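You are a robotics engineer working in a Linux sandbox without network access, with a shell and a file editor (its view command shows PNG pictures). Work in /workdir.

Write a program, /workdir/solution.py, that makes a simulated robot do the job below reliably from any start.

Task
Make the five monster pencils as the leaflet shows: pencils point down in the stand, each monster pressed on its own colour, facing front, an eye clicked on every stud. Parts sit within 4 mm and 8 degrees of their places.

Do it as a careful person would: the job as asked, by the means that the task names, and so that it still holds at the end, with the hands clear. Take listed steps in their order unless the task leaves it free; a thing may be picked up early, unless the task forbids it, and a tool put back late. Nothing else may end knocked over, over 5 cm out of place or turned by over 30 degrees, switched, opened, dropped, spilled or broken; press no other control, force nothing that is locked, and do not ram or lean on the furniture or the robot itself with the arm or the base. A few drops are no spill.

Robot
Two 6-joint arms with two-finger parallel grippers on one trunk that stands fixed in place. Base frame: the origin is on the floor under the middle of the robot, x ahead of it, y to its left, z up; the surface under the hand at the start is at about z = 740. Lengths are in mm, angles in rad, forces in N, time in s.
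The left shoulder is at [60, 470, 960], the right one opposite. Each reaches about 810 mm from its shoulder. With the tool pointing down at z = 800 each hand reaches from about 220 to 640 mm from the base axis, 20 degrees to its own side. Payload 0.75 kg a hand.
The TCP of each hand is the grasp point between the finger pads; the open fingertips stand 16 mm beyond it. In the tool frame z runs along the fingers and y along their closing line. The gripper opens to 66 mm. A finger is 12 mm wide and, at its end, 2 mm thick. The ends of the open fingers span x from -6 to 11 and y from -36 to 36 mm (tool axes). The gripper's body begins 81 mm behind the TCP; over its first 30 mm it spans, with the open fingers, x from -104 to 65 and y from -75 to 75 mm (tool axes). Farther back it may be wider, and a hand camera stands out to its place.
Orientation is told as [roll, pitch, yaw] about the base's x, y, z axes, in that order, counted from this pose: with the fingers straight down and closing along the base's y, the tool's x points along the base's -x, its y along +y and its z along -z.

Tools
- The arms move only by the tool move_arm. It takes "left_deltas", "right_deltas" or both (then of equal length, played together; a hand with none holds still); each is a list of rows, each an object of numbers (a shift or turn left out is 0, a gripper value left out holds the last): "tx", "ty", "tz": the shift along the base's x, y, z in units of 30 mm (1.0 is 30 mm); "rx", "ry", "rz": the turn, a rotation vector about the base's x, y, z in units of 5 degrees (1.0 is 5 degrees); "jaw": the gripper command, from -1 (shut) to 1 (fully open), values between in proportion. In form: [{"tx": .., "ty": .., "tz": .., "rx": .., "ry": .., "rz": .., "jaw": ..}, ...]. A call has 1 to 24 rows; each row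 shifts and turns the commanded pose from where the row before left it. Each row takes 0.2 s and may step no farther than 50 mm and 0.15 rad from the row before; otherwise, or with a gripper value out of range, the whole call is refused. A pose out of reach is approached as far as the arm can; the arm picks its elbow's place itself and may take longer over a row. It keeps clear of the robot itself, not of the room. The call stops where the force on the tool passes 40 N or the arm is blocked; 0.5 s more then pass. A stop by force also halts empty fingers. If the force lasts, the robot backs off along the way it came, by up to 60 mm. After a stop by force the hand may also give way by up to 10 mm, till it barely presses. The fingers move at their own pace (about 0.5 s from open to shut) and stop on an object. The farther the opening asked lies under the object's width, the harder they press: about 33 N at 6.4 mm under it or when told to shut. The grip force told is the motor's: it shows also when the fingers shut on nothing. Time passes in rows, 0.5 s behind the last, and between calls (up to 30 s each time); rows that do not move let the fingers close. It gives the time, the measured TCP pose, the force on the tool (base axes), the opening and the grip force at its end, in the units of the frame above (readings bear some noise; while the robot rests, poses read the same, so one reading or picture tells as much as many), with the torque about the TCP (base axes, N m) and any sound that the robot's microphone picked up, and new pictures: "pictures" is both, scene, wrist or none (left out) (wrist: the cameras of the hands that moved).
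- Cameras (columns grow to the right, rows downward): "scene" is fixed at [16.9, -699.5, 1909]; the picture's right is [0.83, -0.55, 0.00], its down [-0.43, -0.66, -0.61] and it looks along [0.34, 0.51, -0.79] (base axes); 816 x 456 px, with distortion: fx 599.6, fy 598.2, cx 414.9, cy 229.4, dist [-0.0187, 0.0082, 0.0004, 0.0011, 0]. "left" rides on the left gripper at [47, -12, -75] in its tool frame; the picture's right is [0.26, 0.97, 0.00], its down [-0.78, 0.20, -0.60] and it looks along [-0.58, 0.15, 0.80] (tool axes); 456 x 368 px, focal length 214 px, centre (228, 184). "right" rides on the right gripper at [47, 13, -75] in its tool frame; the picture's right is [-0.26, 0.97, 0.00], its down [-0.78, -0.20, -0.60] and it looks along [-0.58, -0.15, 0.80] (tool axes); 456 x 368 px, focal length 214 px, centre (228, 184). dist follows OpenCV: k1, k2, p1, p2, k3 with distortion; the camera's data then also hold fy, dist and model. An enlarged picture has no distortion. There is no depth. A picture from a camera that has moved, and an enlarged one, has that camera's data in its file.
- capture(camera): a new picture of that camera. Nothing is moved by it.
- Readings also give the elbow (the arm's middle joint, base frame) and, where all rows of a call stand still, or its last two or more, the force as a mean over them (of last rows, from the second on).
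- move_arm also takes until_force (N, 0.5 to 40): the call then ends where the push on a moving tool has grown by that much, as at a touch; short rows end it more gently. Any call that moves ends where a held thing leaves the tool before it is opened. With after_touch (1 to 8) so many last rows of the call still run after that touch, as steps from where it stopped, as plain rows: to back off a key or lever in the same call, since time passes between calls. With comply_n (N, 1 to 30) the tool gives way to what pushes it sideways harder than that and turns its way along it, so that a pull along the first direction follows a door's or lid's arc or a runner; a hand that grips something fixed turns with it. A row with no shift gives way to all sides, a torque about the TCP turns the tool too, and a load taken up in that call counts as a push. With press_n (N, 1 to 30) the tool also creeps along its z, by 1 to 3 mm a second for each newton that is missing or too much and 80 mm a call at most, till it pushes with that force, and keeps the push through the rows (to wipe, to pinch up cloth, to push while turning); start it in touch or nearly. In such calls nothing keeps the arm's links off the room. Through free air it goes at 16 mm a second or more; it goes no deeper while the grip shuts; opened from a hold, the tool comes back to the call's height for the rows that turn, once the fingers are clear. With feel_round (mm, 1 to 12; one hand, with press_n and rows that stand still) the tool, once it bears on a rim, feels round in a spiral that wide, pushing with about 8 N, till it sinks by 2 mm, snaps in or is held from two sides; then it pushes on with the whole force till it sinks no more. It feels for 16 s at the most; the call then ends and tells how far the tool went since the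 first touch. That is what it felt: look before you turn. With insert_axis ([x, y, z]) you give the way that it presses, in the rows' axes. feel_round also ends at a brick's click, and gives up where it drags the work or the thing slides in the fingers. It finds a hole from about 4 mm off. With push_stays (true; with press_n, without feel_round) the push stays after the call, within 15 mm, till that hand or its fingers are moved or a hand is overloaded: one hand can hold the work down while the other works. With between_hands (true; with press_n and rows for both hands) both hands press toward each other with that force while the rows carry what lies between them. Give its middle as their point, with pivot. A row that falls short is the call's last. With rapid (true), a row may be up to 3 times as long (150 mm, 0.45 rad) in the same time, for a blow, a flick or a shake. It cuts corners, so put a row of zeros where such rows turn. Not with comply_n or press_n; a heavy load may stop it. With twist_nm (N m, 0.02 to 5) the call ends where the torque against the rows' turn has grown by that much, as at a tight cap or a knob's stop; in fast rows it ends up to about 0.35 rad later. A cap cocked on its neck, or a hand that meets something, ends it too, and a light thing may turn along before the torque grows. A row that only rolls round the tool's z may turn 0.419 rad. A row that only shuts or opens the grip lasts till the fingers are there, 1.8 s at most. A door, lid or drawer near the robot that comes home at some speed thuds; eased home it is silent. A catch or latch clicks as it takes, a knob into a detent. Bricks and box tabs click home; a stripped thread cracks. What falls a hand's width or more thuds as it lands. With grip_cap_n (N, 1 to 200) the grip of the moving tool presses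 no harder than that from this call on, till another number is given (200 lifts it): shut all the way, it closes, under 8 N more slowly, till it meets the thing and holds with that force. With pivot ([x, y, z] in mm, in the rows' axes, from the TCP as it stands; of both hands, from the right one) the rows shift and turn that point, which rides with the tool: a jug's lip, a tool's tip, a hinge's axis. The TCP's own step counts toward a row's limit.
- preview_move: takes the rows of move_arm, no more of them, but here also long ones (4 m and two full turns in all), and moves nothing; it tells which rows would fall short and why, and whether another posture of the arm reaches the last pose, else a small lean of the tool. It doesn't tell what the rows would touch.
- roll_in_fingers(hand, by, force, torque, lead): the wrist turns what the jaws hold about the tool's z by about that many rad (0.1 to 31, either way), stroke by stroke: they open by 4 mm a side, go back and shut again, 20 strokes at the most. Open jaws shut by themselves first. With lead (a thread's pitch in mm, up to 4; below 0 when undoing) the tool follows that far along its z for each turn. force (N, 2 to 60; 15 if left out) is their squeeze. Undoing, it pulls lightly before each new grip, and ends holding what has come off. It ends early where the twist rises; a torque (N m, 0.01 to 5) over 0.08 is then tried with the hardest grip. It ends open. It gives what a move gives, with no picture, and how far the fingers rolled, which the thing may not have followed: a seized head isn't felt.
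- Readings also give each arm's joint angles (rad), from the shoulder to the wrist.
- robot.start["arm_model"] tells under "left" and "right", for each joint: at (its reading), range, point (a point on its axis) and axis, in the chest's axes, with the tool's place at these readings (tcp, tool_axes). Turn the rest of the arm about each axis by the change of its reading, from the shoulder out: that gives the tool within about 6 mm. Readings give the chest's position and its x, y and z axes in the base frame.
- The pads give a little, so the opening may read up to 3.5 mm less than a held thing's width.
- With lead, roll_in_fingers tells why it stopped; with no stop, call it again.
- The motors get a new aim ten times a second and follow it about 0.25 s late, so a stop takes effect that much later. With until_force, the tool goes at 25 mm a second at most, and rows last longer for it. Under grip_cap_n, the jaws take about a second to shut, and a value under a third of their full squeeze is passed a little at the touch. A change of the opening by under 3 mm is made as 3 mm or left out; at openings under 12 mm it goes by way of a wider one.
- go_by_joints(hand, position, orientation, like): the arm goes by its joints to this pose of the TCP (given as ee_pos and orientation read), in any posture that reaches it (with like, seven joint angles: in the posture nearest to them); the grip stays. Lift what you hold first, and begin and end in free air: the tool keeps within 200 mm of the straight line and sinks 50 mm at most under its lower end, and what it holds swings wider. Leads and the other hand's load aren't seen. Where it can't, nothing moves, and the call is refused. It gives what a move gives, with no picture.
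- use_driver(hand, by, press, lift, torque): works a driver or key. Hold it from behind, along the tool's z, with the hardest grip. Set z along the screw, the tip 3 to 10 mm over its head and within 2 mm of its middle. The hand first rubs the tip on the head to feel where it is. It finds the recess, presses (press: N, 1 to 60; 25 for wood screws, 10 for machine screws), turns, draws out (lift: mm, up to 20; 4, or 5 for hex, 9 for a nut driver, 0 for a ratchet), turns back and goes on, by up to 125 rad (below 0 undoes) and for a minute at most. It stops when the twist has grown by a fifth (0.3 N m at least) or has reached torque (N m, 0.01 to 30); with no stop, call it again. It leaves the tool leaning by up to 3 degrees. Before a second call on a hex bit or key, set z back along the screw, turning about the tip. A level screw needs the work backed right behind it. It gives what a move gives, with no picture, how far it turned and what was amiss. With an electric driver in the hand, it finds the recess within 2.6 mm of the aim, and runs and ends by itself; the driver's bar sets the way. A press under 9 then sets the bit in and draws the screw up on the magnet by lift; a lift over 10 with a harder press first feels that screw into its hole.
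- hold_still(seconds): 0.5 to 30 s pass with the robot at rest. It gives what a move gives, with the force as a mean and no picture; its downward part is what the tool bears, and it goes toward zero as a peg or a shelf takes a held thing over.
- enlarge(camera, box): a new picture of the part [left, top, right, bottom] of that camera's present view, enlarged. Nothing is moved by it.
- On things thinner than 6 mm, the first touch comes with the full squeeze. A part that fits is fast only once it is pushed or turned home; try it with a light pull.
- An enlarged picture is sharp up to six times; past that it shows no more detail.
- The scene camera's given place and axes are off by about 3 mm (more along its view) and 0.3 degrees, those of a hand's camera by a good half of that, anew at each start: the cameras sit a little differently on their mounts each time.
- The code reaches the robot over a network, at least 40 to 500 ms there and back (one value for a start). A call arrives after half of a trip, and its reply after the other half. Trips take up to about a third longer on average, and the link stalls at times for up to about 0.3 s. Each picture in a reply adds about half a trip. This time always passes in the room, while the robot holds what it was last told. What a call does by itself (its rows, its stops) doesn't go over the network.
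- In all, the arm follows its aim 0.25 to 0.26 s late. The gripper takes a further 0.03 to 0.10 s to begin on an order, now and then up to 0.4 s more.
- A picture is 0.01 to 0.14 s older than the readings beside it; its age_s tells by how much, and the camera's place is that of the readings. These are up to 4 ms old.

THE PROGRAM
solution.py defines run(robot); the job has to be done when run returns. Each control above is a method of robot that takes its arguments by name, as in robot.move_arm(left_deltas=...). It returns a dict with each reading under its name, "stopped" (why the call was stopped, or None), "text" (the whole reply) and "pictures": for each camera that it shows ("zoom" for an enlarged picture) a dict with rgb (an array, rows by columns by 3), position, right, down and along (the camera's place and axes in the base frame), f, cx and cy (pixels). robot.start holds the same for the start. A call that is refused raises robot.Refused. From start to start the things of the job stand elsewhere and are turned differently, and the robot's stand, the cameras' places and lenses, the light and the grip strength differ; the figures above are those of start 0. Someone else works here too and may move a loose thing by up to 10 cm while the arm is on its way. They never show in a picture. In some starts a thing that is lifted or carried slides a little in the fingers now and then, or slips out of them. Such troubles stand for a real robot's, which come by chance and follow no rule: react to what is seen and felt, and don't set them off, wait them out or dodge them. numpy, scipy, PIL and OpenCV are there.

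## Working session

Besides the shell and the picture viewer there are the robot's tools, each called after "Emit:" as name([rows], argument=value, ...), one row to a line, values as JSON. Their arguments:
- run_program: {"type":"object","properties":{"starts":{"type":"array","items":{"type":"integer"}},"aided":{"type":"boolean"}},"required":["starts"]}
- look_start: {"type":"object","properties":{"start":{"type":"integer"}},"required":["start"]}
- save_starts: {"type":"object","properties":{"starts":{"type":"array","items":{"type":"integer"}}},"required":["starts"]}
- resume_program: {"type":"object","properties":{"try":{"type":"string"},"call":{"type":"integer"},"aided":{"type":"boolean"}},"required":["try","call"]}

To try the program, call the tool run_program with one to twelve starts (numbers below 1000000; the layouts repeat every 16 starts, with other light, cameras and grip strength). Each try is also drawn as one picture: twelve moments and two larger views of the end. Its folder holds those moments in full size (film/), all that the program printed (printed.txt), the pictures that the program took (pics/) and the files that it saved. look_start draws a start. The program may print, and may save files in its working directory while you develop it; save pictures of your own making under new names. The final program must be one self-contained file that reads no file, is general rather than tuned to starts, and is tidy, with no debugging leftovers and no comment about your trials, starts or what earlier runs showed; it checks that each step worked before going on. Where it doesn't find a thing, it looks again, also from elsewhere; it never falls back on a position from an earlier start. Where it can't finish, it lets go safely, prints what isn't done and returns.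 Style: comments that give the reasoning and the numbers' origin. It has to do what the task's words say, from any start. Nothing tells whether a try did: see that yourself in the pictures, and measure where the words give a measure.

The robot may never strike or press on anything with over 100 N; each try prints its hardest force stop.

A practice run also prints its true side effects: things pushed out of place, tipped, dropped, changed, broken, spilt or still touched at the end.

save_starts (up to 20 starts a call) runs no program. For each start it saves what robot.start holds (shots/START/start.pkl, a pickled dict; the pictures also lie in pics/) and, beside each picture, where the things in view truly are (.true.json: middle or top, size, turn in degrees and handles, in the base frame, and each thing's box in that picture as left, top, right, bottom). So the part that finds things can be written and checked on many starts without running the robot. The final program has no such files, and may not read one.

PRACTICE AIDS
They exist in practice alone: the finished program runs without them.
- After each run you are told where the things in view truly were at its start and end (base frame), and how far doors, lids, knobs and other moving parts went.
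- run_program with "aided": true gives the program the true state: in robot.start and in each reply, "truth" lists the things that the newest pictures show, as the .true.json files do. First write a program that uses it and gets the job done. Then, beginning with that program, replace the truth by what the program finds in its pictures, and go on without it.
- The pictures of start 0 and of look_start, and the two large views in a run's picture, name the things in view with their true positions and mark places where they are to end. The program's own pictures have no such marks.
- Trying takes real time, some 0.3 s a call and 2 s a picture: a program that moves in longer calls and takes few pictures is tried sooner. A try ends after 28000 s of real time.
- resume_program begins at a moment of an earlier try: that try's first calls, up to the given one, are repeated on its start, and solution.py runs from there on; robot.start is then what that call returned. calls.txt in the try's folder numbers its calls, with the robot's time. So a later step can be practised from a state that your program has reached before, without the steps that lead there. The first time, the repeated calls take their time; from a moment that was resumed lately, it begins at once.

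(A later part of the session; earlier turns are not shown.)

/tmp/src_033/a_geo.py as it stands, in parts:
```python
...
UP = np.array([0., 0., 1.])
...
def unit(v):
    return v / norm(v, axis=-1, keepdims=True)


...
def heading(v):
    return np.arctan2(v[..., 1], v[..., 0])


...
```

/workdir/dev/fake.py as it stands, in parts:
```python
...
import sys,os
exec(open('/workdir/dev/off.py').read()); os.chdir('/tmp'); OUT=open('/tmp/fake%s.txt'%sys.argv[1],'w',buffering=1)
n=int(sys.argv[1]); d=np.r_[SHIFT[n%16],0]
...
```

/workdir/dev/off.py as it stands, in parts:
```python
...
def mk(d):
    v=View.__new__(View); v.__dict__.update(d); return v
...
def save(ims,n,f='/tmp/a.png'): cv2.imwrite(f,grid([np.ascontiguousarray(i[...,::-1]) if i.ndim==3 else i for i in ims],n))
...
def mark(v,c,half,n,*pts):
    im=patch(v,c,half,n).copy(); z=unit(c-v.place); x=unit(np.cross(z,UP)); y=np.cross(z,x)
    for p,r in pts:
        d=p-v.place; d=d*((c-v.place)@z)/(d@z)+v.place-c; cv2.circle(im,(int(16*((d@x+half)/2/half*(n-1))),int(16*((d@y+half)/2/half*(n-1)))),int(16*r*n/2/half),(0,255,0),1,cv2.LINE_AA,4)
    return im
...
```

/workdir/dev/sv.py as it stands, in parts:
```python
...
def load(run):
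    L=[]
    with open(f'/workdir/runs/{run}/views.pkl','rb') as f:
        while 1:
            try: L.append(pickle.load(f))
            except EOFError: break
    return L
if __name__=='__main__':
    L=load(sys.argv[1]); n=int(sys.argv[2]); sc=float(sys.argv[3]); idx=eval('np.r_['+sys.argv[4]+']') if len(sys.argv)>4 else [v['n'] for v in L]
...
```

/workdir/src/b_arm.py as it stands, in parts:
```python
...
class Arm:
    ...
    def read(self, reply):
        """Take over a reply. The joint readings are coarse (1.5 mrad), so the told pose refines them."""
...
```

Emit:
run_program(starts=[112,116,119,123], aided=true)

```text
start 112: the program ran to its end; ended at 1878 s after 765 calls; force stops 0; side effects: none; picture: runs/035_start112/film.png
truly, at the start (base frame, mm): class pencil middle [507.0, 347.0, 767.0], turned -90.0 degrees; class pencil middle [507.0, 233.0, 767.0], turned -90.0 degrees; class pencil middle [507.0, 385.0, 767.0], turned -90.0 degrees; class pencil middle [507.0, 309.0, 767.0], turned -90.0 degrees; class pencil middle [507.0, 271.0, 767.0], turned -90.0 degrees; knitted monster middle [530.0, -242.0, 792.0], turned -81.0 degrees; snap-on eye middle [442.0, -101.0, 758.0], turned -98.0 degrees; knitted monster middle [615.0, -205.0, 792.0], turned -90.0 degrees; snap-on eye middle [432.0, -172.0, 758.0], turned -107.0 degrees; snap-on eye middle [432.0, -223.0, 758.0], turned -126.0 degrees; knitted monster middle [530.0, -317.0, 792.0], turned -93.0 degrees; snap-on eye middle [432.0, -276.0, 758.0], turned -97.0 degrees; snap-on eye middle [377.0, -145.0, 758.0], turned -126.0 degrees; knitted monster middle [615.0, -355.0, 792.0], turned -104.0 degrees; snap-on eye middle [377.0, -199.0, 758.0], turned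 -50.0 degrees; knitted monster middle [615.0, -280.0, 792.0], turned -85.0 degrees
truly, at the end (base frame, mm): class pencil middle [528.0, 150.0, 842.0], turned -90.0 degrees; class pencil middle [526.0, 83.0, 842.0], turned -64.0 degrees; class pencil middle [523.0, 21.0, 842.0], turned -93.0 degrees; class pencil middle [523.0, -48.0, 842.0], turned -147.0 degrees; class pencil middle [525.0, -114.0, 842.0], turned -164.0 degrees; knitted monster middle [535.0, 147.0, 929.0], turned -90.0 degrees; snap-on eye middle [441.0, -101.0, 758.0], turned -98.0 degrees; knitted monster middle [529.0, 79.0, 929.0], turned -86.0 degrees; snap-on eye middle [431.0, -172.0, 758.0], turned -107.0 degrees; snap-on eye middle [431.0, -223.0, 758.0], turned -126.0 degrees; knitted monster middle [528.0, -317.0, 792.0], turned -94.0 degrees; snap-on eye middle [430.0, -276.0, 758.0], turned -97.0 degrees; snap-on eye middle [376.0, -145.0, 758.0], turned -126.0 degrees; knitted monster middle [613.0, -356.0, 792.0], turned -104.0 degrees; snap-on eye middle [376.0, -199.0, 758.0], turned -50.0 degrees; knitted monster middle [613.0, -281.0, 792.0], turned -85.0 degrees
Trouble: the purple monster is not on its pencil
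Trouble: the purple monster is not on its pencil
Trouble: the purple monster is not as it should be
Trouble: the purple monster is not as it should be

start 116: the program ran to its end; ended at 3755 s after 1793 calls; force stops 0; side effects: none; picture: runs/035_start116/film.png
truly, at the start (base frame, mm): class pencil middle [407.0, 497.0, 767.0], turned -90.0 degrees; class pencil middle [407.0, 383.0, 767.0], turned -90.0 degrees; class pencil middle [407.0, 535.0, 767.0], turned -90.0 degrees; class pencil middle [407.0, 459.0, 767.0], turned -90.0 degrees; class pencil middle [407.0, 421.0, 767.0], turned -90.0 degrees; knitted monster middle [430.0, -92.0, 792.0], turned -81.0 degrees; snap-on eye middle [332.0, 30.0, 758.0], turned -65.0 degrees; knitted monster middle [515.0, -55.0, 792.0], turned -90.0 degrees; snap-on eye middle [332.0, -22.0, 758.0], turned -107.0 degrees; snap-on eye middle [336.0, -62.0, 758.0], turned -25.0 degrees; knitted monster middle [430.0, -167.0, 792.0], turned -93.0 degrees; snap-on eye middle [348.0, -141.0, 758.0], turned 70.0 degrees; snap-on eye middle [277.0, 5.0, 758.0], turned -126.0 degrees; knitted monster middle [515.0, -205.0, 792.0], turned -104.0 degrees; snap-on eye middle [277.0, -49.0, 758.0], turned -50.0 degrees; knitted monster middle [515.0, -130.0, 792.0], turned -85.0 degrees
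truly, at the end (base frame, mm): class pencil middle [428.0, 305.0, 842.0], turned -90.0 degrees; class pencil middle [428.0, 235.0, 842.0], turned -90.0 degrees; class pencil middle [428.0, 169.0, 842.0], turned -90.0 degrees; class pencil middle [238.0, 127.0, 756.0], turned -167.0 degrees; class pencil middle [425.0, 35.0, 842.0], turned -120.0 degrees; knitted monster middle [435.0, 308.0, 929.0], turned -98.0 degrees; snap-on eye middle [435.0, 220.0, 960.0], turned -92.0 degrees; knitted monster middle [434.0, 232.0, 929.0], turned -92.0 degrees; snap-on eye middle [436.0, 309.0, 960.0], turned -92.0 degrees; snap-on eye middle [436.0, 242.0, 961.0], turned -90.0 degrees; knitted monster middle [434.0, 166.0, 929.0], turned -92.0 degrees; snap-on eye middle [346.0, -141.0, 758.0], turned 69.0 degrees; snap-on eye middle [435.0, 154.0, 960.0], turned -90.0 degrees; knitted monster middle [264.0, 45.0, 771.0], turned -166.0 degrees; snap-on eye middle [436.0, 176.0, 961.0], turned -87.0 degrees; knitted monster middle [428.0, 28.0, 929.0], turned -123.0 degrees
Trouble: the right arm did not get where it was sent
Trouble: the purple monster does not click onto its pencil
Trouble: the eye turned as the fingers closed
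Trouble: the eye turned as the fingers closed
Trouble: the thing at [417. 100. 952.] is not as expected
While finishing: the left arm was stopped: stopped in row 11 (left hand): the held thing left the tool; the commanded pose is now the measured one

start 119: the program ran to its end; ended at 3763 s after 1698 calls; force stops 0; side effects: none; picture: runs/035_start119/film.png
truly, at the start (base frame, mm): class pencil middle [407.0, 347.0, 767.0], turned -90.0 degrees; class pencil middle [407.0, 233.0, 767.0], turned -90.0 degrees; class pencil middle [407.0, 385.0, 767.0], turned -90.0 degrees; class pencil middle [407.0, 309.0, 767.0], turned -90.0 degrees; class pencil middle [407.0, 271.0, 767.0], turned -90.0 degrees; knitted monster middle [430.0, -242.0, 792.0], turned -81.0 degrees; snap-on eye middle [332.0, -108.0, 758.0], turned 106.0 degrees; knitted monster middle [515.0, -205.0, 792.0], turned -90.0 degrees; snap-on eye middle [332.0, -172.0, 758.0], turned -107.0 degrees; snap-on eye middle [332.0, -223.0, 758.0], turned -126.0 degrees; knitted monster middle [430.0, -317.0, 792.0], turned -93.0 degrees; snap-on eye middle [336.0, -296.0, 758.0], turned -109.0 degrees; snap-on eye middle [277.0, -145.0, 758.0], turned -126.0 degrees; knitted monster middle [515.0, -355.0, 792.0], turned -104.0 degrees; snap-on eye middle [277.0, -199.0, 758.0], turned -50.0 degrees; knitted monster middle [515.0, -280.0, 792.0], turned -85.0 degrees
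truly, at the end (base frame, mm): class pencil middle [428.0, 150.0, 842.0], turned -90.0 degrees; class pencil middle [428.0, 87.0, 842.0], turned -90.0 degrees; class pencil middle [422.0, 22.0, 842.0], turned -114.0 degrees; class pencil middle [426.0, -49.0, 842.0], turned -108.0 degrees; class pencil middle [426.0, -116.0, 842.0], turned -120.0 degrees; knitted monster middle [435.0, 147.0, 929.0], turned -89.0 degrees; snap-on eye middle [435.0, 78.0, 961.0], turned -90.0 degrees; knitted monster middle [435.0, 88.0, 929.0], turned -92.0 degrees; snap-on eye middle [436.0, 99.0, 960.0], turned -85.0 degrees; snap-on eye middle [421.0, 36.0, 961.0], turned -115.0 degrees; knitted monster middle [419.0, 25.0, 929.0], turned -115.0 degrees; snap-on eye middle [277.0, -144.0, 758.0], turned -43.0 degrees; snap-on eye middle [436.0, 146.0, 960.0], turned -86.0 degrees; knitted monster middle [430.0, -53.0, 929.0], turned -89.0 degrees; snap-on eye middle [276.0, -199.0, 758.0], turned -50.0 degrees; knitted monster middle [429.0, -123.0, 929.0], turned -91.0 degrees
Trouble: the green monster does not click onto its pencil
Trouble: the purple monster has slid in the fingers
Trouble: the eye has slid in the fingers
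Trouble: the eye turned as the fingers closed
Trouble: the eye has slid in the fingers

start 123: the program ran to its end; ended at 2396 s after 1210 calls; force stops 1, the hardest at 40 N; side effects: none; picture: runs/035_start123/film.png
truly, at the start (base frame, mm): class pencil middle [507.0, 447.0, 767.0], turned -90.0 degrees; class pencil middle [507.0, 333.0, 767.0], turned -90.0 degrees; class pencil middle [507.0, 485.0, 767.0], turned -90.0 degrees; class pencil middle [507.0, 409.0, 767.0], turned -90.0 degrees; class pencil middle [507.0, 371.0, 767.0], turned -90.0 degrees; knitted monster middle [530.0, -142.0, 792.0], turned -81.0 degrees; snap-on eye middle [432.0, -20.0, 758.0], turned -65.0 degrees; knitted monster middle [615.0, -105.0, 792.0], turned -90.0 degrees; snap-on eye middle [432.0, -72.0, 758.0], turned -107.0 degrees; snap-on eye middle [432.0, -123.0, 758.0], turned -126.0 degrees; knitted monster middle [530.0, -217.0, 792.0], turned -93.0 degrees; snap-on eye middle [422.0, -188.0, 758.0], turned 51.0 degrees; snap-on eye middle [377.0, -45.0, 758.0], turned -126.0 degrees; knitted monster middle [615.0, -255.0, 792.0], turned -104.0 degrees; snap-on eye middle [361.0, -98.0, 758.0], turned 159.0 degrees; knitted monster middle [615.0, -180.0, 792.0], turned -85.0 degrees
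truly, at the end (base frame, mm): class pencil middle [532.0, 246.0, 842.0], turned -122.0 degrees; class pencil middle [530.0, 180.0, 842.0], turned -122.0 degrees; class pencil middle [523.0, 116.0, 842.0], turned -92.0 degrees; class pencil middle [526.0, 53.0, 842.0], turned -92.0 degrees; class pencil middle [526.0, -16.0, 842.0], turned -97.0 degrees; knitted monster middle [535.0, 239.0, 929.0], turned -132.0 degrees; snap-on eye middle [431.0, -21.0, 758.0], turned -65.0 degrees; knitted monster middle [533.0, 173.0, 929.0], turned -89.0 degrees; snap-on eye middle [431.0, -72.0, 758.0], turned -107.0 degrees; snap-on eye middle [431.0, -123.0, 758.0], turned -126.0 degrees; knitted monster middle [430.0, 326.0, 765.0], turned 120.0 degrees; snap-on eye middle [421.0, -188.0, 758.0], turned 51.0 degrees; snap-on eye middle [376.0, -45.0, 758.0], turned -126.0 degrees; knitted monster middle [613.0, -256.0, 792.0], turned -104.0 degrees; snap-on eye middle [360.0, -98.0, 758.0], turned 159.0 degrees; knitted monster middle [614.0, -181.0, 792.0], turned -85.0 degrees
Trouble: the purple monster does not click onto its pencil
Trouble: the purple monster has slid in the fingers
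Trouble: the orange monster does not click onto its pencil
Trouble: the orange monster is not as it should be
Trouble: the orange monster is not as it should be
Trouble: the orange monster is not as it should be
Trouble: the left arm was stopped: stopped in row 21 (left hand): the force on the tool passed its limit at 40 N (the readings are from after the stop); the commanded pose is now the measured one
```

```bash
cd /workdir; cat > dev/sum.sh <<'E'
# usage: sum.sh run  -> compact trace of monster/eye steps
sed -n '/== press_monster/,$p' /workdir/runs/$1/o.txt | grep "${2:-imprint\|CLICK\|BLOCKED\|TROUBLE\|^== \|hover\|gripped\|readings\|  grip \|monster \[\|>>}" | sed "s/array//g; s/  */ /g; s/('T', (/T/g; s/\[ /[/g; s/ xz.*cost/ cost/" | cut -c1-165
E
sh dev/sum.sh 035_start112; sh dev/sum.sh 035_start123
```

```text
== press_monster green monster time 984.8
 >> 372 right joints allow a turn about the tool's z of: [2.967, -2.967]
 >> 373 right joints allow a turn about the tool's z of: [2.967, -2.967]
 >> 375 right joints allow a turn about the tool's z of: [2.967, -3.142]
 >> 376 right joints allow a turn about the tool's z of: [2.967, -3.142]
 monster [527. -240.4 791.3] 8.22 pair 0.0 scores 0.83 0.62 0.63 miss 0.25 lean [0. 0.] ([530.0, -242.0, 792.0], 9.0, 0)
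 grip green monster right az 90.0 tilt 34.0 slant 0.0 cost 0.87
 >> 378 right joints allow a turn about the tool's z of: [4.712, -1.222]
 >> 379 right joints allow a turn about the tool's z of: [4.887, -1.047]
 >> 381 right joints allow a turn about the tool's z of: [4.887, -1.222]
 >> 383 right joints allow a turn about the tool's z of: [4.887, -1.047]
 >> 384 right joints allow a turn about the tool's z of: [4.887, -1.047]
 >> 385 right joints allow a turn about the tool's z of: [4.887, -1.047]
 >> 386 right joints allow a turn about the tool's z of: [4.887, -1.047]
 >> 387 right joints allow a turn about the tool's z of: [4.887, -1.047]
 >> 388 right joints allow a turn about the tool's z of: [4.887, -1.047]
 >> 390 right joints allow a turn about the tool's z of: [4.887, -1.047]
 imprint [0. -0.6] 0.8 0.8
 readings say [-0.2 -0.2 -0.7] picture [-0.5 -0.2 -0.3]
 gripped green monster 37.4 [0.3 0.3 0.2] [0.1 0.2 -0.5] T[-3.4, 2.1, -0.7]), -1, 0)
 >> 392 right joints allow a turn about the tool's z of: [4.887, -1.047]
 >> 393 right joints allow a turn about the tool's z of: [4.887, -1.047]
 >> 394 right joints allow a turn about the tool's z of: [4.887, -1.047]
 >> 395 right joints allow a turn about the tool's z of: [4.887, -1.047]
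 >> 396 right joints allow a turn about the tool's z of: [4.887, -1.222]
 >> 397 right joints allow a turn about the tool's z of: [4.887, -1.222]
 >> 398 right joints allow a turn about the tool's z of: [4.887, -1.222]
 >> 399 right joints allow a turn about the tool's z of: [4.712, -1.222]
 >> 400 right joints allow a turn about the tool's z of: [4.363, -1.571]
 >> 401 right joints allow a turn about the tool's z of: [2.443, -3.491]
 >> 402 right joints allow a turn about the tool's z of: [1.571, -4.538]
 >> 403 right joints allow a turn about the tool's z of: [1.396, -4.538]
 >> 404 right joints allow a turn about the tool's z of: [1.396, -4.538]
 >> 405 right joints allow a turn about the tool's z of: [1.396, -4.538]
 >> 406 right joints allow a turn about the tool's z of: [1.396, -4.538]
 >> 407 right joints allow a turn about the tool's z of: [1.396, -4.538]
 >> 408 right joints allow a turn about the tool's z of: [1.396, -4.538]
 >> 409 right joints allow a turn about the tool's z of: [1.396, -4.538]
 >> 410 right joints allow a turn about the tool's z of: [1.396, -4.538]
 >> 411 right joints allow a turn about the tool's z of: [1.396, -4.538]
 >> 412 right joints allow a turn about the tool's z of: [1.396, -4.538]
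 >> 413 right joints allow a turn about the tool's z of: [1.396, -4.538]
 >> 414 right joints allow a turn about the tool's z of: [1.396, -4.538]
 >> 415 right joints allow a turn about the tool's z of: [1.396, -4.538]
 >> 416 right joints allow a turn about the tool's z of: [1.396, -4.538]
 >> 417 right joints allow a turn about the tool's z of: [1.396, -4.538]
 >> 418 right joints allow a turn about the tool's z of: [1.396, -4.538]
 >> 419 right joints allow a turn about the tool's z of: [1.396, -4.538]
 >> 420 right joints allow a turn about the tool's z of: [1.396, -4.538]
 >> 421 right joints allow a turn about the tool's z of: [1.396, -4.538]
 >> 422 right joints allow a turn about the tool's z of: [1.396, -4.538]
 >> 423 right joints allow a turn about the tool's z of: [1.396, -4.538]
 >> 424 right joints allow a turn about the tool's z of: [1.396, -4.538]
 >> 425 right joints allow a turn about the tool's z of: [1.396, -4.538]
 >> 426 right joints allow a turn about the tool's z of: [1.396, -4.538]
 >> 427 right joints allow a turn about the tool's z of: [1.571, -4.538]
 >> 428 right joints allow a turn about the tool's z of: [1.396, -4.538]
 >> 429 right joints allow a turn about the tool's z of: [1.396, -4.538]
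 >> 431 right joints allow a turn about the tool's z of: [2.269, -3.84]
 >> 432 right joints allow a turn about the tool's z of: [2.793, -3.142]
 >> 433 left joints allow a turn about the tool's z of: [2.793, -3.142]
 >> 434 left joints allow a turn about the tool's z of: [2.443, -3.665]
 >> 435 left joints allow a turn about the tool's z of: [2.269, -3.84]
 monster [402.9 -17.3 774.5] -86.54 pair -90.0 scores 0.88 0.37 0.67 miss 0.47 lean [0. 0.] ([406.0, -18.0, 776.0], -88.0, 1)
 grip green monster left az 0.0 tilt 34.0 slant 0.0 cost 0.69
 >> 437 left joints allow a turn about the tool's z of: [2.094, -3.84]
 >> 438 left joints allow a turn about the tool's z of: [1.92, -4.014]
 >> 440 left joints allow a turn about the tool's z of: [2.094, -3.84]
 >> 441 left joints allow a turn about the tool's z of: [1.745, -4.189]
 >> 443 left joints allow a turn about the tool's z of: [1.745, -4.189]
 >> 444 left joints allow a turn about the tool's z of: [1.745, -4.189]
 >> 445 left joints allow a turn about the tool's z of: [1.745, -4.189]
 >> 447 left joints allow a turn about the tool's z of: [1.745, -4.189]
 imprint [1.5 -0.9] 0.55 0.42
 readings say [0.5 0.3 -0.7] picture [-0.4 1.6 -0.4]
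 gripped green monster 43.4 [0.3 -0.5 0.1] [0.8 -0.1 -0.6] T[-4.3, 1.5, -2.5]), 0, 2)
 >> 449 left joints allow a turn about the tool's z of: [1.745, -4.189]
 >> 450 left joints allow a turn about the tool's z of: [1.745, -4.189]
 >> 451 left joints allow a turn about the tool's z of: [1.745, -4.189]
 >> 452 left joints allow a turn about the tool's z of: [1.745, -4.189]
 >> 453 left joints allow a turn about the tool's z of: [1.745, -4.189]
 >> 454 left joints allow a turn about the tool's z of: [1.745, -4.189]
 >> 455 left joints allow a turn about the tool's z of: [1.92, -4.189]
 >> 456 left joints allow a turn about the tool's z of: [1.92, -4.189]
 >> 457 left joints allow a turn about the tool's z of: [1.92, -4.189]
 >> 458 left joints allow a turn about the tool's z of: [3.316, -2.793]
 >> 459 left joints allow a turn about the tool's z of: [3.84, -2.094]
 >> 460 right joints allow a turn about the tool's z of: [2.967, -2.967]
 >> 461 right joints allow a turn about the tool's z of: [3.316, -2.793]
 >> 462 right joints allow a turn about the tool's z of: [3.316, -2.793]
 >> 464 right joints allow a turn about the tool's z of: [4.363, -1.571]
 >> 465 right joints allow a turn about the tool's z of: [5.236, -0.698]
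 >> 466 right joints allow a turn about the tool's z of: [5.411, -0.524]
 >> 467 right joints allow a turn about the tool's z of: [4.189, -1.745]
 >> 468 right joints allow a turn about the tool's z of: [2.967, -2.967]
 >> 469 right joints allow a turn about the tool's z of: [2.793, -3.142]
 >> 470 left joints allow a turn about the tool's z of: [3.84, -2.094]
 >> 472 left joints allow a turn about the tool's z of: [3.84, -2.094]
 hover [8.2 -4.1 0.4] [-0. 0. 0.] T[-6.6, 1.6, -2.3]), 1, 2) ([527.0, 151.0, 842.0], 0.0, 3)
 imprint [0. 0.] 0.67 0.67
 >> 475 left joints allow a turn about the tool's z of: [4.014, -2.094]
 >> 476 left joints allow a turn about the tool's z of: [4.014, -2.094]
 >> 477 left joints allow a turn about the tool's z of: [4.014, -2.094]
 >> 478 left joints allow a turn about the tool's z of: [4.014, -2.094]
 >> 479 left joints allow a turn about the tool's z of: [4.014, -2.094]
 >> 480 left joints allow a turn about the tool's z of: [4.014, -2.094]
 >> 481 left joints allow a turn about the tool's z of: [4.014, -2.094]
 >> 482 left joints allow a turn about the tool's z of: [4.014, -2.094]
 >> 483 left joints allow a turn about the tool's z of: [4.014, -2.094]
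 >> 484 left joints allow a turn about the tool's z of: [4.014, -2.094]
 >> 485 left joints allow a turn about the tool's z of: [4.014, -2.094]
 >> 486 left joints allow a turn about the tool's z of: [4.014, -2.094]
 >> 487 left joints allow a turn about the tool's z of: [4.014, -2.094]
 >> 488 left joints allow a turn about the tool's z of: [4.014, -2.094]
 >> 489 left joints allow a turn about the tool's z of: [4.014, -2.094]
 >> 490 left joints allow a turn about the tool's z of: [4.014, -2.094]
 >> 491 left joints allow a turn about the tool's z of: [4.014, -2.094]
 >> 492 left joints allow a turn about the tool's z of: [4.014, -1.92]
 >> 493 left joints allow a turn about the tool's z of: [4.014, -1.92]
 >> 494 left joints allow a turn about the tool's z of: [4.014, -1.92]
 >> 494 heard: snap
 CLICK [3.8 -2.8 -29.4]
 >> 495 left joints allow a turn about the tool's z of: [4.014, -2.094]
 >> 496 left joints allow a turn about the tool's z of: [4.014, -2.094]
 >> 497 left joints allow a turn about the tool's z of: [4.014, -2.094]
 >> 498 left joints allow a turn about the tool's z of: [4.014, -2.094]
 >> 499 left joints allow a turn about the tool's z of: [4.014, -2.094]
 >> 500 left joints allow a turn about the tool's z of: [4.014, -2.094]
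 >> 501 left joints allow a turn about the tool's z of: [4.014, -2.094]
 >> 502 left joints allow a turn about the tool's z of: [3.84, -2.094]
== turn_front green monster time 1270.1
 >> 503 left joints allow a turn about the tool's z of: [4.712, -1.222]
 >> 505 left joints allow a turn about the tool's z of: [4.189, -1.92]
 >> 506 left joints allow a turn about the tool's z of: [4.189, -1.745]
 monster [530.6 148.6 926.6] 0.07 pair -0.54 scores 0.86 0.38 0.63 miss 1.03 lean [0. -1.8] ([533.0, 147.0, 929.0], -1.0, 4)
== press_monster purple monster time 1284.1
 >> 508 left joints allow a turn about the tool's z of: [3.491, -2.443]
 >> 509 left joints allow a turn about the tool's z of: [3.142, -2.793]
 >> 510 right joints allow a turn about the tool's z of: [2.443, -3.665]
 >> 511 right joints allow a turn about the tool's z of: [2.094, -4.014]
 >> 513 right joints allow a turn about the tool's z of: [2.094, -3.84]
 >> 514 right joints allow a turn about the tool's z of: [2.094, -3.84]
 monster [610.7 -203.7 790.8] -0.22 pair 2.0 scores 0.67 0.52 0.43 miss 0.24 lean [0. 0.] ([614.0, -205.0, 792.0], 0.0, 0)
 grip purple monster right az 0.0 tilt 34.0 slant 0.0 cost 0.73
 >> 516 right joints allow a turn about the tool's z of: [2.269, -3.84]
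 >> 518 right joints allow a turn about the tool's z of: [1.571, -4.538]
 >> 519 right joints allow a turn about the tool's z of: [2.094, -4.014]
 >> 520 right joints allow a turn about the tool's z of: [2.094, -4.014]
 >> 522 right joints allow a turn about the tool's z of: [2.094, -4.014]
 >> 523 right joints allow a turn about the tool's z of: [2.094, -4.014]
 >> 524 right joints allow a turn about the tool's z of: [2.094, -4.014]
 >> 525 right joints allow a turn about the tool's z of: [2.094, -4.014]
 >> 526 right joints allow a turn about the tool's z of: [2.094, -4.014]
 >> 527 right joints allow a turn about the tool's z of: [2.094, -4.014]
 >> 528 right joints allow a turn about the tool's z of: [2.094, -4.014]
 >> 530 right joints allow a turn about the tool's z of: [2.094, -4.014]
 imprint [0. 0.] 0.55 0.55
 readings say [0.2 0.2 -0.5] picture [0. 0. 0.]
 gripped purple monster 43.8 [0.5 -0.3 0.4] [0.7 -0.1 -0.1] T[-3.6, 1.7, -0.5]), 0, 0)
 >> 532 right joints allow a turn about the tool's z of: [2.094, -4.014]
 >> 533 right joints allow a turn about the tool's z of: [2.094, -4.014]
 >> 534 right joints allow a turn about the tool's z of: [2.094, -4.014]
 >> 535 right joints allow a turn about the tool's z of: [2.094, -4.014]
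 >> 536 right joints allow a turn about the tool's z of: [2.094, -3.84]
 >> 537 right joints allow a turn about the tool's z of: [2.094, -3.84]
 >> 538 right joints allow a turn about the tool's z of: [2.094, -3.84]
 >> 539 right joints allow a turn about the tool's z of: [2.094, -3.84]
 >> 540 right joints allow a turn about the tool's z of: [2.094, -3.84]
 >> 541 right joints allow a turn about the tool's z of: [2.269, -3.665]
 >> 542 right joints allow a turn about the tool's z of: [3.84, -2.094]
 >> 543 right joints allow a turn about the tool's z of: [4.189, -1.92]
 >> 544 right joints allow a turn about the tool's z of: [4.189, -1.745]
 >> 545 right joints allow a turn about the tool's z of: [4.189, -1.745]
 >> 546 right joints allow a turn about the tool's z of: [4.189, -1.745]
 >> 547 right joints allow a turn about the tool's z of: [4.189, -1.745]
 >> 548 right joints allow a turn about the tool's z of: [4.189, -1.745]
 >> 549 right joints allow a turn about the tool's z of: [4.189, -1.745]
 >> 550 right joints allow a turn about the tool's z of: [4.189, -1.745]
 >> 551 right joints allow a turn about the tool's z of: [4.189, -1.745]
 >> 552 right joints allow a turn about the tool's z of: [4.189, -1.745]
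 >> 553 right joints allow a turn about the tool's z of: [4.189, -1.745]
 >> 554 right joints allow a turn about the tool's z of: [4.189, -1.745]
 >> 555 right joints allow a turn about the tool's z of: [4.189, -1.745]
 >> 556 right joints allow a turn about the tool's z of: [4.189, -1.745]
 >> 557 right joints allow a turn about the tool's z of: [4.189, -1.745]
 >> 558 right joints allow a turn about the tool's z of: [4.189, -1.745]
 >> 559 right joints allow a turn about the tool's z of: [4.189, -1.745]
 >> 560 right joints allow a turn about the tool's z of: [4.189, -1.745]
 >> 561 right joints allow a turn about the tool's z of: [4.189, -1.745]
 >> 562 right joints allow a turn about the tool's z of: [4.189, -1.745]
 >> 563 right joints allow a turn about the tool's z of: [4.189, -1.745]
 >> 564 right joints allow a turn about the tool's z of: [4.189, -1.745]
 >> 565 right joints allow a turn about the tool's z of: [4.189, -1.745]
 >> 566 right joints allow a turn about the tool's z of: [4.189, -1.745]
 >> 567 right joints allow a turn about the tool's z of: [4.189, -1.745]
 >> 568 right joints allow a turn about the tool's z of: [4.189, -1.92]
 >> 569 right joints allow a turn about the tool's z of: [4.712, -1.396]
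 >> 570 right joints allow a turn about the tool's z of: [4.712, -1.396]
 >> 572 right joints allow a turn about the tool's z of: [4.014, -1.92]
 monster [400.8 24.7 774.8] 89.18 pair 92.0 scores 0.66 0.34 0.41 miss 0.18 lean [0. 0.] ([405.0, 23.0, 776.0], 90.0, 2)
 grip purple monster left az -84.0 tilt 40.0 slant 0.0 cost 1.15
 >> 574 right joints allow a turn about the tool's z of: [3.491, -2.443]
 >> 575 right joints allow a turn about the tool's z of: [2.793, -3.142]
 >> 576 left joints allow a turn about the tool's z of: [4.014, -1.92]
 >> 577 left joints allow a turn about the tool's z of: [4.712, -1.222]
 >> 579 left joints allow a turn about the tool's z of: [4.712, -1.222]
 >> 580 left joints allow a turn about the tool's z of: [4.712, -1.222]
 >> 582 left joints allow a turn about the tool's z of: [4.712, -1.222]
 >> 583 left joints allow a turn about the tool's z of: [4.712, -1.222]
< truncated lines 211-1018 >
...3.84, -2.094]
 >> 1009 right joints allow a turn about the tool's z of: [4.712, -1.222]
 >> 1011 right joints allow a turn about the tool's z of: [4.014, -2.094]
 >> 1012 right joints allow a turn about the tool's z of: [2.967, -3.142]
 >> 1013 right joints allow a turn about the tool's z of: [2.793, -3.142]
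 >> 1014 left joints allow a turn about the tool's z of: [1.745, -4.189]
 >> 1016 left joints allow a turn about the tool's z of: [1.745, -4.189]
 hover [-9.9 -3.1 -0.2] [0. 0. -0.] T[3.5, -2.4, 2. ]), -1, 0) ([520.0, 119.0, 842.0], 0.0, 4)
 imprint [0. 0.] 0.71 0.71
 >> 1019 left joints allow a turn about the tool's z of: [1.745, -4.363]
 >> 1020 left joints allow a turn about the tool's z of: [1.745, -4.363]
 >> 1021 left joints allow a turn about the tool's z of: [1.745, -4.363]
 >> 1022 left joints allow a turn about the tool's z of: [1.745, -4.363]
 >> 1023 left joints allow a turn about the tool's z of: [1.745, -4.189]
 >> 1024 left joints allow a turn about the tool's z of: [1.745, -4.189]
 >> 1025 left joints allow a turn about the tool's z of: [1.745, -4.363]
 >> 1026 left joints allow a turn about the tool's z of: [1.745, -4.363]
 >> 1027 left joints allow a turn about the tool's z of: [1.745, -4.363]
 >> 1028 left joints allow a turn about the tool's z of: [1.745, -4.363]
 >> 1029 left joints allow a turn about the tool's z of: [1.745, -4.363]
 >> 1030 left joints allow a turn about the tool's z of: [1.745, -4.363]
 >> 1031 left joints allow a turn about the tool's z of: [1.745, -4.363]
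 BLOCKED
 >> 1032 left joints allow a turn about the tool's z of: [1.745, -4.363]
 >> 1033 left joints allow a turn about the tool's z of: [1.745, -4.363]
 >> 1034 left joints allow a turn about the tool's z of: [1.745, -4.363]
 >> 1035 left joints allow a turn about the tool's z of: [1.745, -4.189]
 >> 1036 left joints allow a turn about the tool's z of: [1.745, -4.189]
 >> 1038 left joints allow a turn about the tool's z of: [1.745, -4.189]
 hover [-11. -5.3 -0.7] [-0.3 2.6 0. ] T[3.8, -2.8, 2.2]), -1, 0) ([520.0, 118.0, 842.0], 0.0, 5)
 imprint [0. 0.] 0.71 0.71
 >> 1041 left joints allow a turn about the tool's z of: [1.745, -4.363]
 >> 1042 left joints allow a turn about the tool's z of: [1.745, -4.363]
 >> 1043 left joints allow a turn about the tool's z of: [1.745, -4.363]
 >> 1044 left joints allow a turn about the tool's z of: [1.745, -4.363]
 >> 1045 left joints allow a turn about the tool's z of: [1.745, -4.363]
 >> 1046 left joints allow a turn about the tool's z of: [1.745, -4.363]
 >> 1047 left joints allow a turn about the tool's z of: [1.745, -4.363]
 >> 1048 left joints allow a turn about the tool's z of: [1.745, -4.363]
 >> 1049 left joints allow a turn about the tool's z of: [1.745, -4.363]
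 >> 1050 left joints allow a turn about the tool's z of: [1.745, -4.363]
 >> 1051 left joints allow a turn about the tool's z of: [1.745, -4.363]
 >> 1052 left joints allow a turn about the tool's z of: [1.745, -4.363]
 >> 1053 left joints allow a turn about the tool's z of: [1.745, -4.363]
 BLOCKED
 >> 1054 left joints allow a turn about the tool's z of: [1.745, -4.363]
 >> 1055 left joints allow a turn about the tool's z of: [1.745, -4.363]
 >> 1056 left joints allow a turn about the tool's z of: [1.745, -4.363]
 >> 1057 left joints allow a turn about the tool's z of: [1.745, -4.189]
 >> 1058 left joints allow a turn about the tool's z of: [1.745, -4.189]
 >> 1060 left joints allow a turn about the tool's z of: [1.745, -4.189]
 hover [-10.9 -5.7 -0.2] [0.3 -2.6 -0. ] T[3.9, -2.8, 2.1]), -1, 0) ([520.0, 118.0, 842.0], 0.0, 5)
 imprint [0. 0.] 0.69 0.69
 >> 1063 left joints allow a turn about the tool's z of: [1.745, -4.189]
 >> 1064 left joints allow a turn about the tool's z of: [1.745, -4.189]
 >> 1065 left joints allow a turn about the tool's z of: [1.745, -4.189]
 >> 1066 left joints allow a turn about the tool's z of: [1.745, -4.189]
 >> 1067 left joints allow a turn about the tool's z of: [1.745, -4.189]
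 >> 1068 left joints allow a turn about the tool's z of: [1.745, -4.189]
 >> 1069 left joints allow a turn about the tool's z of: [1.745, -4.189]
 >> 1070 left joints allow a turn about the tool's z of: [1.745, -4.189]
 >> 1071 left joints allow a turn about the tool's z of: [1.745, -4.189]
 >> 1072 left joints allow a turn about the tool's z of: [1.745, -4.189]
 >> 1073 left joints allow a turn about the tool's z of: [1.745, -4.189]
 >> 1074 left joints allow a turn about the tool's z of: [1.745, -4.189]
 >> 1075 left joints allow a turn about the tool's z of: [1.745, -4.189]
 >> 1076 left joints allow a turn about the tool's z of: [1.745, -4.189]
 >> 1077 left joints allow a turn about the tool's z of: [1.745, -4.189]
 BLOCKED
 >> 1078 left joints allow a turn about the tool's z of: [1.745, -4.189]
 >> 1079 left joints allow a turn about the tool's z of: [1.745, -4.189]
 >> 1080 left joints allow a turn about the tool's z of: [1.745, -4.189]
 >> 1081 left joints allow a turn about the tool's z of: [1.745, -4.189]
 >> 1083 left joints allow a turn about the tool's z of: [1.745, -4.189]
 hover [-11. -5.8 -0.2] [2.6 0.3 -0. ] T[3.3, -2.4, 2.2]), -1, 0) ([520.0, 118.0, 842.0], 0.0, 5)
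 imprint [0. 0.] 0.68 0.68
 >> 1086 left joints allow a turn about the tool's z of: [1.745, -4.189]
 >> 1087 left joints allow a turn about the tool's z of: [1.745, -4.189]
 >> 1088 left joints allow a turn about the tool's z of: [1.745, -4.189]
 >> 1089 left joints allow a turn about the tool's z of: [1.745, -4.189]
 >> 1090 left joints allow a turn about the tool's z of: [1.745, -4.189]
 >> 1091 left joints allow a turn about the tool's z of: [1.745, -4.189]
 >> 1092 left joints allow a turn about the tool's z of: [1.745, -4.189]
 >> 1093 left joints allow a turn about the tool's z of: [1.745, -4.189]
 >> 1094 left joints allow a turn about the tool's z of: [1.745, -4.189]
 >> 1095 left joints allow a turn about the tool's z of: [1.745, -4.189]
 >> 1096 left joints allow a turn about the tool's z of: [1.745, -4.189]
 >> 1097 left joints allow a turn about the tool's z of: [1.745, -4.189]
 >> 1098 left joints allow a turn about the tool's z of: [1.745, -4.189]
 >> 1099 left joints allow a turn about the tool's z of: [1.745, -4.189]
 >> 1100 left joints allow a turn about the tool's z of: [1.745, -4.189]
 BLOCKED
 >> 1101 left joints allow a turn about the tool's z of: [1.745, -4.189]
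 >> 1102 left joints allow a turn about the tool's z of: [1.745, -4.189]
 >> 1103 left joints allow a turn about the tool's z of: [1.745, -4.189]
 >> 1104 left joints allow a turn about the tool's z of: [1.745, -4.189]
 >> 1105 left joints allow a turn about the tool's z of: [1.745, -4.189]
 >> 1107 left joints allow a turn about the tool's z of: [1.745, -4.189]
 hover [-10.9 -5.4 -0.2] [-2.6 -0.3 0. ] T[3. , -2.9, 2.4]), -2, 0) ([520.0, 118.0, 842.0], 0.0, 5)
 imprint [0. 0.] 0.67 0.67
 >> 1110 left joints allow a turn about the tool's z of: [1.745, -4.363]
 >> 1111 left joints allow a turn about the tool's z of: [1.745, -4.363]
 >> 1112 left joints allow a turn about the tool's z of: [1.745, -4.363]
 >> 1113 left joints allow a turn about the tool's z of: [1.745, -4.189]
 >> 1114 left joints allow a turn about the tool's z of: [1.745, -4.189]
 >> 1115 left joints allow a turn about the tool's z of: [1.745, -4.189]
 >> 1116 left joints allow a turn about the tool's z of: [1.745, -4.363]
 >> 1117 left joints allow a turn about the tool's z of: [1.745, -4.189]
 >> 1118 left joints allow a turn about the tool's z of: [1.745, -4.363]
 >> 1119 left joints allow a turn about the tool's z of: [1.745, -4.189]
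 >> 1120 left joints allow a turn about the tool's z of: [1.745, -4.189]
 >> 1121 left joints allow a turn about the tool's z of: [1.745, -4.363]
 >> 1122 left joints allow a turn about the tool's z of: [1.745, -4.363]
 >> 1123 left joints allow a turn about the tool's z of: [1.745, -4.363]
 BLOCKED
 >> 1124 left joints allow a turn about the tool's z of: [1.745, -4.363]
 >> 1125 left joints allow a turn about the tool's z of: [1.745, -4.363]
 >> 1126 left joints allow a turn about the tool's z of: [1.745, -4.189]
 >> 1127 left joints allow a turn about the tool's z of: [1.745, -4.189]
TROUBLE the orange monster does not click onto its pencil 1127
 >> 1128 left joints allow a turn about the tool's z of: [3.142, -2.793]
 >> 1129 left joints allow a turn about the tool's z of: [5.236, -0.698]
 >> 1130 left joints allow a turn about the tool's z of: [5.585, -0.349]
 >> 1131 left joints allow a turn about the tool's z of: [5.585, -0.349]
 >> 1132 left joints allow a turn about the tool's z of: [5.585, -0.349]
 >> 1133 left joints allow a turn about the tool's z of: [5.585, -0.349]
 >> 1134 left joints allow a turn about the tool's z of: [5.585, -0.349]
 >> 1135 left joints allow a turn about the tool's z of: [5.585, -0.349]
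 >> 1136 left joints allow a turn about the tool's z of: [5.585, -0.349]
 >> 1137 left joints allow a turn about the tool's z of: [5.585, -0.349]
 >> 1138 left joints allow a turn about the tool's z of: [5.585, -0.349]
 >> 1139 left joints allow a turn about the tool's z of: [5.585, -0.349]
 >> 1140 left joints allow a turn about the tool's z of: [5.585, -0.349]
 >> 1141 left joints allow a turn about the tool's z of: [5.585, -0.349]
 >> 1142 left joints allow a turn about the tool's z of: [5.585, -0.349]
 >> 1143 left joints allow a turn about the tool's z of: [5.585, -0.349]
 >> 1144 left joints allow a turn about the tool's z of: [5.585, -0.349]
 >> 1145 left joints allow a turn about the tool's z of: [5.585, -0.349]
 >> 1146 left joints allow a turn about the tool's z of: [5.585, -0.349]
 >> 1147 left joints allow a turn about the tool's z of: [5.585, -0.349]
 >> 1148 left joints allow a turn about the tool's z of: [5.585, -0.349]
 >> 1149 left joints allow a turn about the tool's z of: [5.585, -0.349]
 >> 1150 left joints allow a turn about the tool's z of: [5.585, -0.349]
== check_pencil orange pencil time 2213.4
 >> 1151 left joints allow a turn about the tool's z of: [4.712, -1.396]
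 >> 1152 left joints allow a turn about the tool's z of: [4.014, -1.92]
 >> 1153 left joints allow a turn about the tool's z of: [4.189, -1.92]
== press_monster orange monster time 2227.6
 >> 1155 left joints allow a turn about the tool's z of: [4.189, -1.92]
 >> 1157 left joints allow a turn about the tool's z of: [5.411, -0.524]
 >> 1158 left joints allow a turn about the tool's z of: [5.585, -0.349]
 monster [371.3 262.4 776.5] 135.67 pair 118.0 scores 0.09 0.06 0.02 miss 3.96 lean [0. 0.] ([399.0, 303.0, 776.0], 214.0, 0)
TROUBLE the orange monster is not as it should be 1159
== press_monster orange monster time 2242.0
 >> 1160 left joints allow a turn about the tool's z of: [4.189, -1.92]
 >> 1161 left joints allow a turn about the tool's z of: [2.443, -3.665]
 >> 1163 left joints allow a turn about the tool's z of: [0.175, -5.76]
 >> 1164 left joints allow a turn about the tool's z of: [0.175, -5.76]
 monster [350.5 246. 773.4] 123.76 pair -176.0 scores 0.07 0.07 0.18 miss 2.17 lean [0. 0.] ([399.0, 303.0, 776.0], 214.0, 0)
TROUBLE the orange monster is not as it should be 1165
 >> 1166 left joints allow a turn about the tool's z of: [1.396, -4.712]
 >> 1167 left joints allow a turn about the tool's z of: [2.618, -3.316]
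 >> 1168 left joints allow a turn about the tool's z of: [2.618, -3.316]
 >> 1169 left joints allow a turn about the tool's z of: [2.967, -2.967]
 >> 1170 left joints allow a turn about the tool's z of: [2.967, -2.967]
 >> 1171 left joints allow a turn about the tool's z of: [3.491, -2.443]
 >> 1172 left joints allow a turn about the tool's z of: [3.491, -2.443]
 >> 1173 left joints allow a turn about the tool's z of: [4.014, -1.92]
 >> 1174 left joints allow a turn about the tool's z of: [4.014, -1.92]
 >> 1175 left joints allow a turn about the tool's z of: [3.491, -2.618]
 >> 1176 left joints allow a turn about the tool's z of: [3.491, -2.618]
 >> 1177 left joints allow a turn about the tool's z of: [2.967, -2.967]
 >> 1178 left joints allow a turn about the tool's z of: [2.967, -2.967]
 >> 1179 left joints allow a turn about the tool's z of: [2.618, -3.316]
 >> 1180 left joints allow a turn about the tool's z of: [2.618, -3.316]
 >> 1181 left joints allow a turn about the tool's z of: [3.142, -2.793]
 >> 1182 left joints allow a turn about the tool's z of: [3.142, -2.793]
 >> 1183 right joints allow a turn about the tool's z of: [2.793, -3.142]
 >> 1184 right joints allow a turn about the tool's z of: [2.793, -3.142]
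 >> 1185 right joints allow a turn about the tool's z of: [2.443, -3.491]
 >> 1186 right joints allow a turn about the tool's z of: [2.443, -3.491]
 >> 1187 right joints allow a turn about the tool's z of: [1.92, -4.014]
 >> 1188 right joints allow a turn about the tool's z of: [1.92, -4.014]
 >> 1189 right joints allow a turn about the tool's z of: [1.571, -4.363]
 >> 1190 right joints allow a turn about the tool's z of: [1.571, -4.363]
 >> 1191 right joints allow a turn about the tool's z of: [2.618, -3.316]
 >> 1192 right joints allow a turn about the tool's z of: [2.618, -3.316]
 >> 1193 right joints allow a turn about the tool's z of: [2.967, -3.142]
 >> 1194 right joints allow a turn about the tool's z of: [2.967, -3.142]
 found orange monster [425. 320. 799.] 0.97
 found blue monster [611. -256. 799.] 0.99
 found red monster [611. -181. 799.] 0.99
== press_monster orange monster time 2327.7
 >> 1195 right joints allow a turn about the tool's z of: [2.793, -3.142]
 >> 1196 right joints allow a turn about the tool's z of: [2.793, -3.316]
 >> 1197 left joints allow a turn about the tool's z of: [2.967, -3.142]
 >> 1198 left joints allow a turn about the tool's z of: [2.793, -3.142]
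 >> 1200 left joints allow a turn about the tool's z of: [3.491, -2.443]
 >> 1201 left joints allow a turn about the tool's z of: [5.236, -0.698]
 >> 1202 left joints allow a turn about the tool's z of: [5.585, -0.349]
 monster [436.3 306.9 779. ] 130.98 pair 106.0 scores 0.18 0.15 0.16 miss 4.2 lean [0. 0.] ([430.0, 326.0, 765.0], 210.0, 90)
TROUBLE the orange monster is not as it should be 1203
== press_monster orange monster time 2366.7
 >> 1204 left joints allow a turn about the tool's z of: [4.363, -1.571]
 >> 1205 left joints allow a turn about the tool's z of: [3.665, -2.443]
 >> 1207 left joints allow a turn about the tool's z of: [1.571, -4.363]
 >> 1208 left joints allow a turn about the tool's z of: [0.349, -5.585]
 >> 1208 stopped in row 21 (left hand): the force on the tool passed its limit at 40 N (the readings are from after the stop); the commanded pose is now the measured
TROUBLE the left arm was stopped: stopped in row 21 (left hand): the force on the tool passed its limit at 40 N (the readings are from after the stop); the commanded
 >> 1209 left joints allow a turn about the tool's z of: [2.094, -3.84]
 >> 1210 left joints allow a turn about the tool's z of: [3.142, -2.793]
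```

```bash
cd /workdir; cat > /tmp/v4.py <<'E'
exec(open('/workdir/dev/off.py').read())
def loadp(run):
    L=[]
    with open(f'/workdir/runs/{run}/peeks.pkl','rb') as f:
        while 1:
            try: L.append(pickle.load(f))
            except EOFError: break
    return L
if __name__=='__main__':
  ims=[]
  for run in ('035_start112','035_start123','035_start116'):
    for c,sock,place,axes,pose,d in loadp(run):
        v=mk(d); im=mark(v,sock+24*UP,42,260,(sock,2),(place+22*axes[:,2],2)); s=unit(sock-v.place)
        cv2.putText(im,'%s %d az%d el%d'%(run[-3:],v.n,np.degrees(heading(s)),np.degrees(np.arcsin(s[2]))),(3,14),0,.5,(255,0,0),1); ims.append(im)
  print(len(ims)); save(ims[:28],7)
E
python3 /tmp/v4.py
```

```text
25
```

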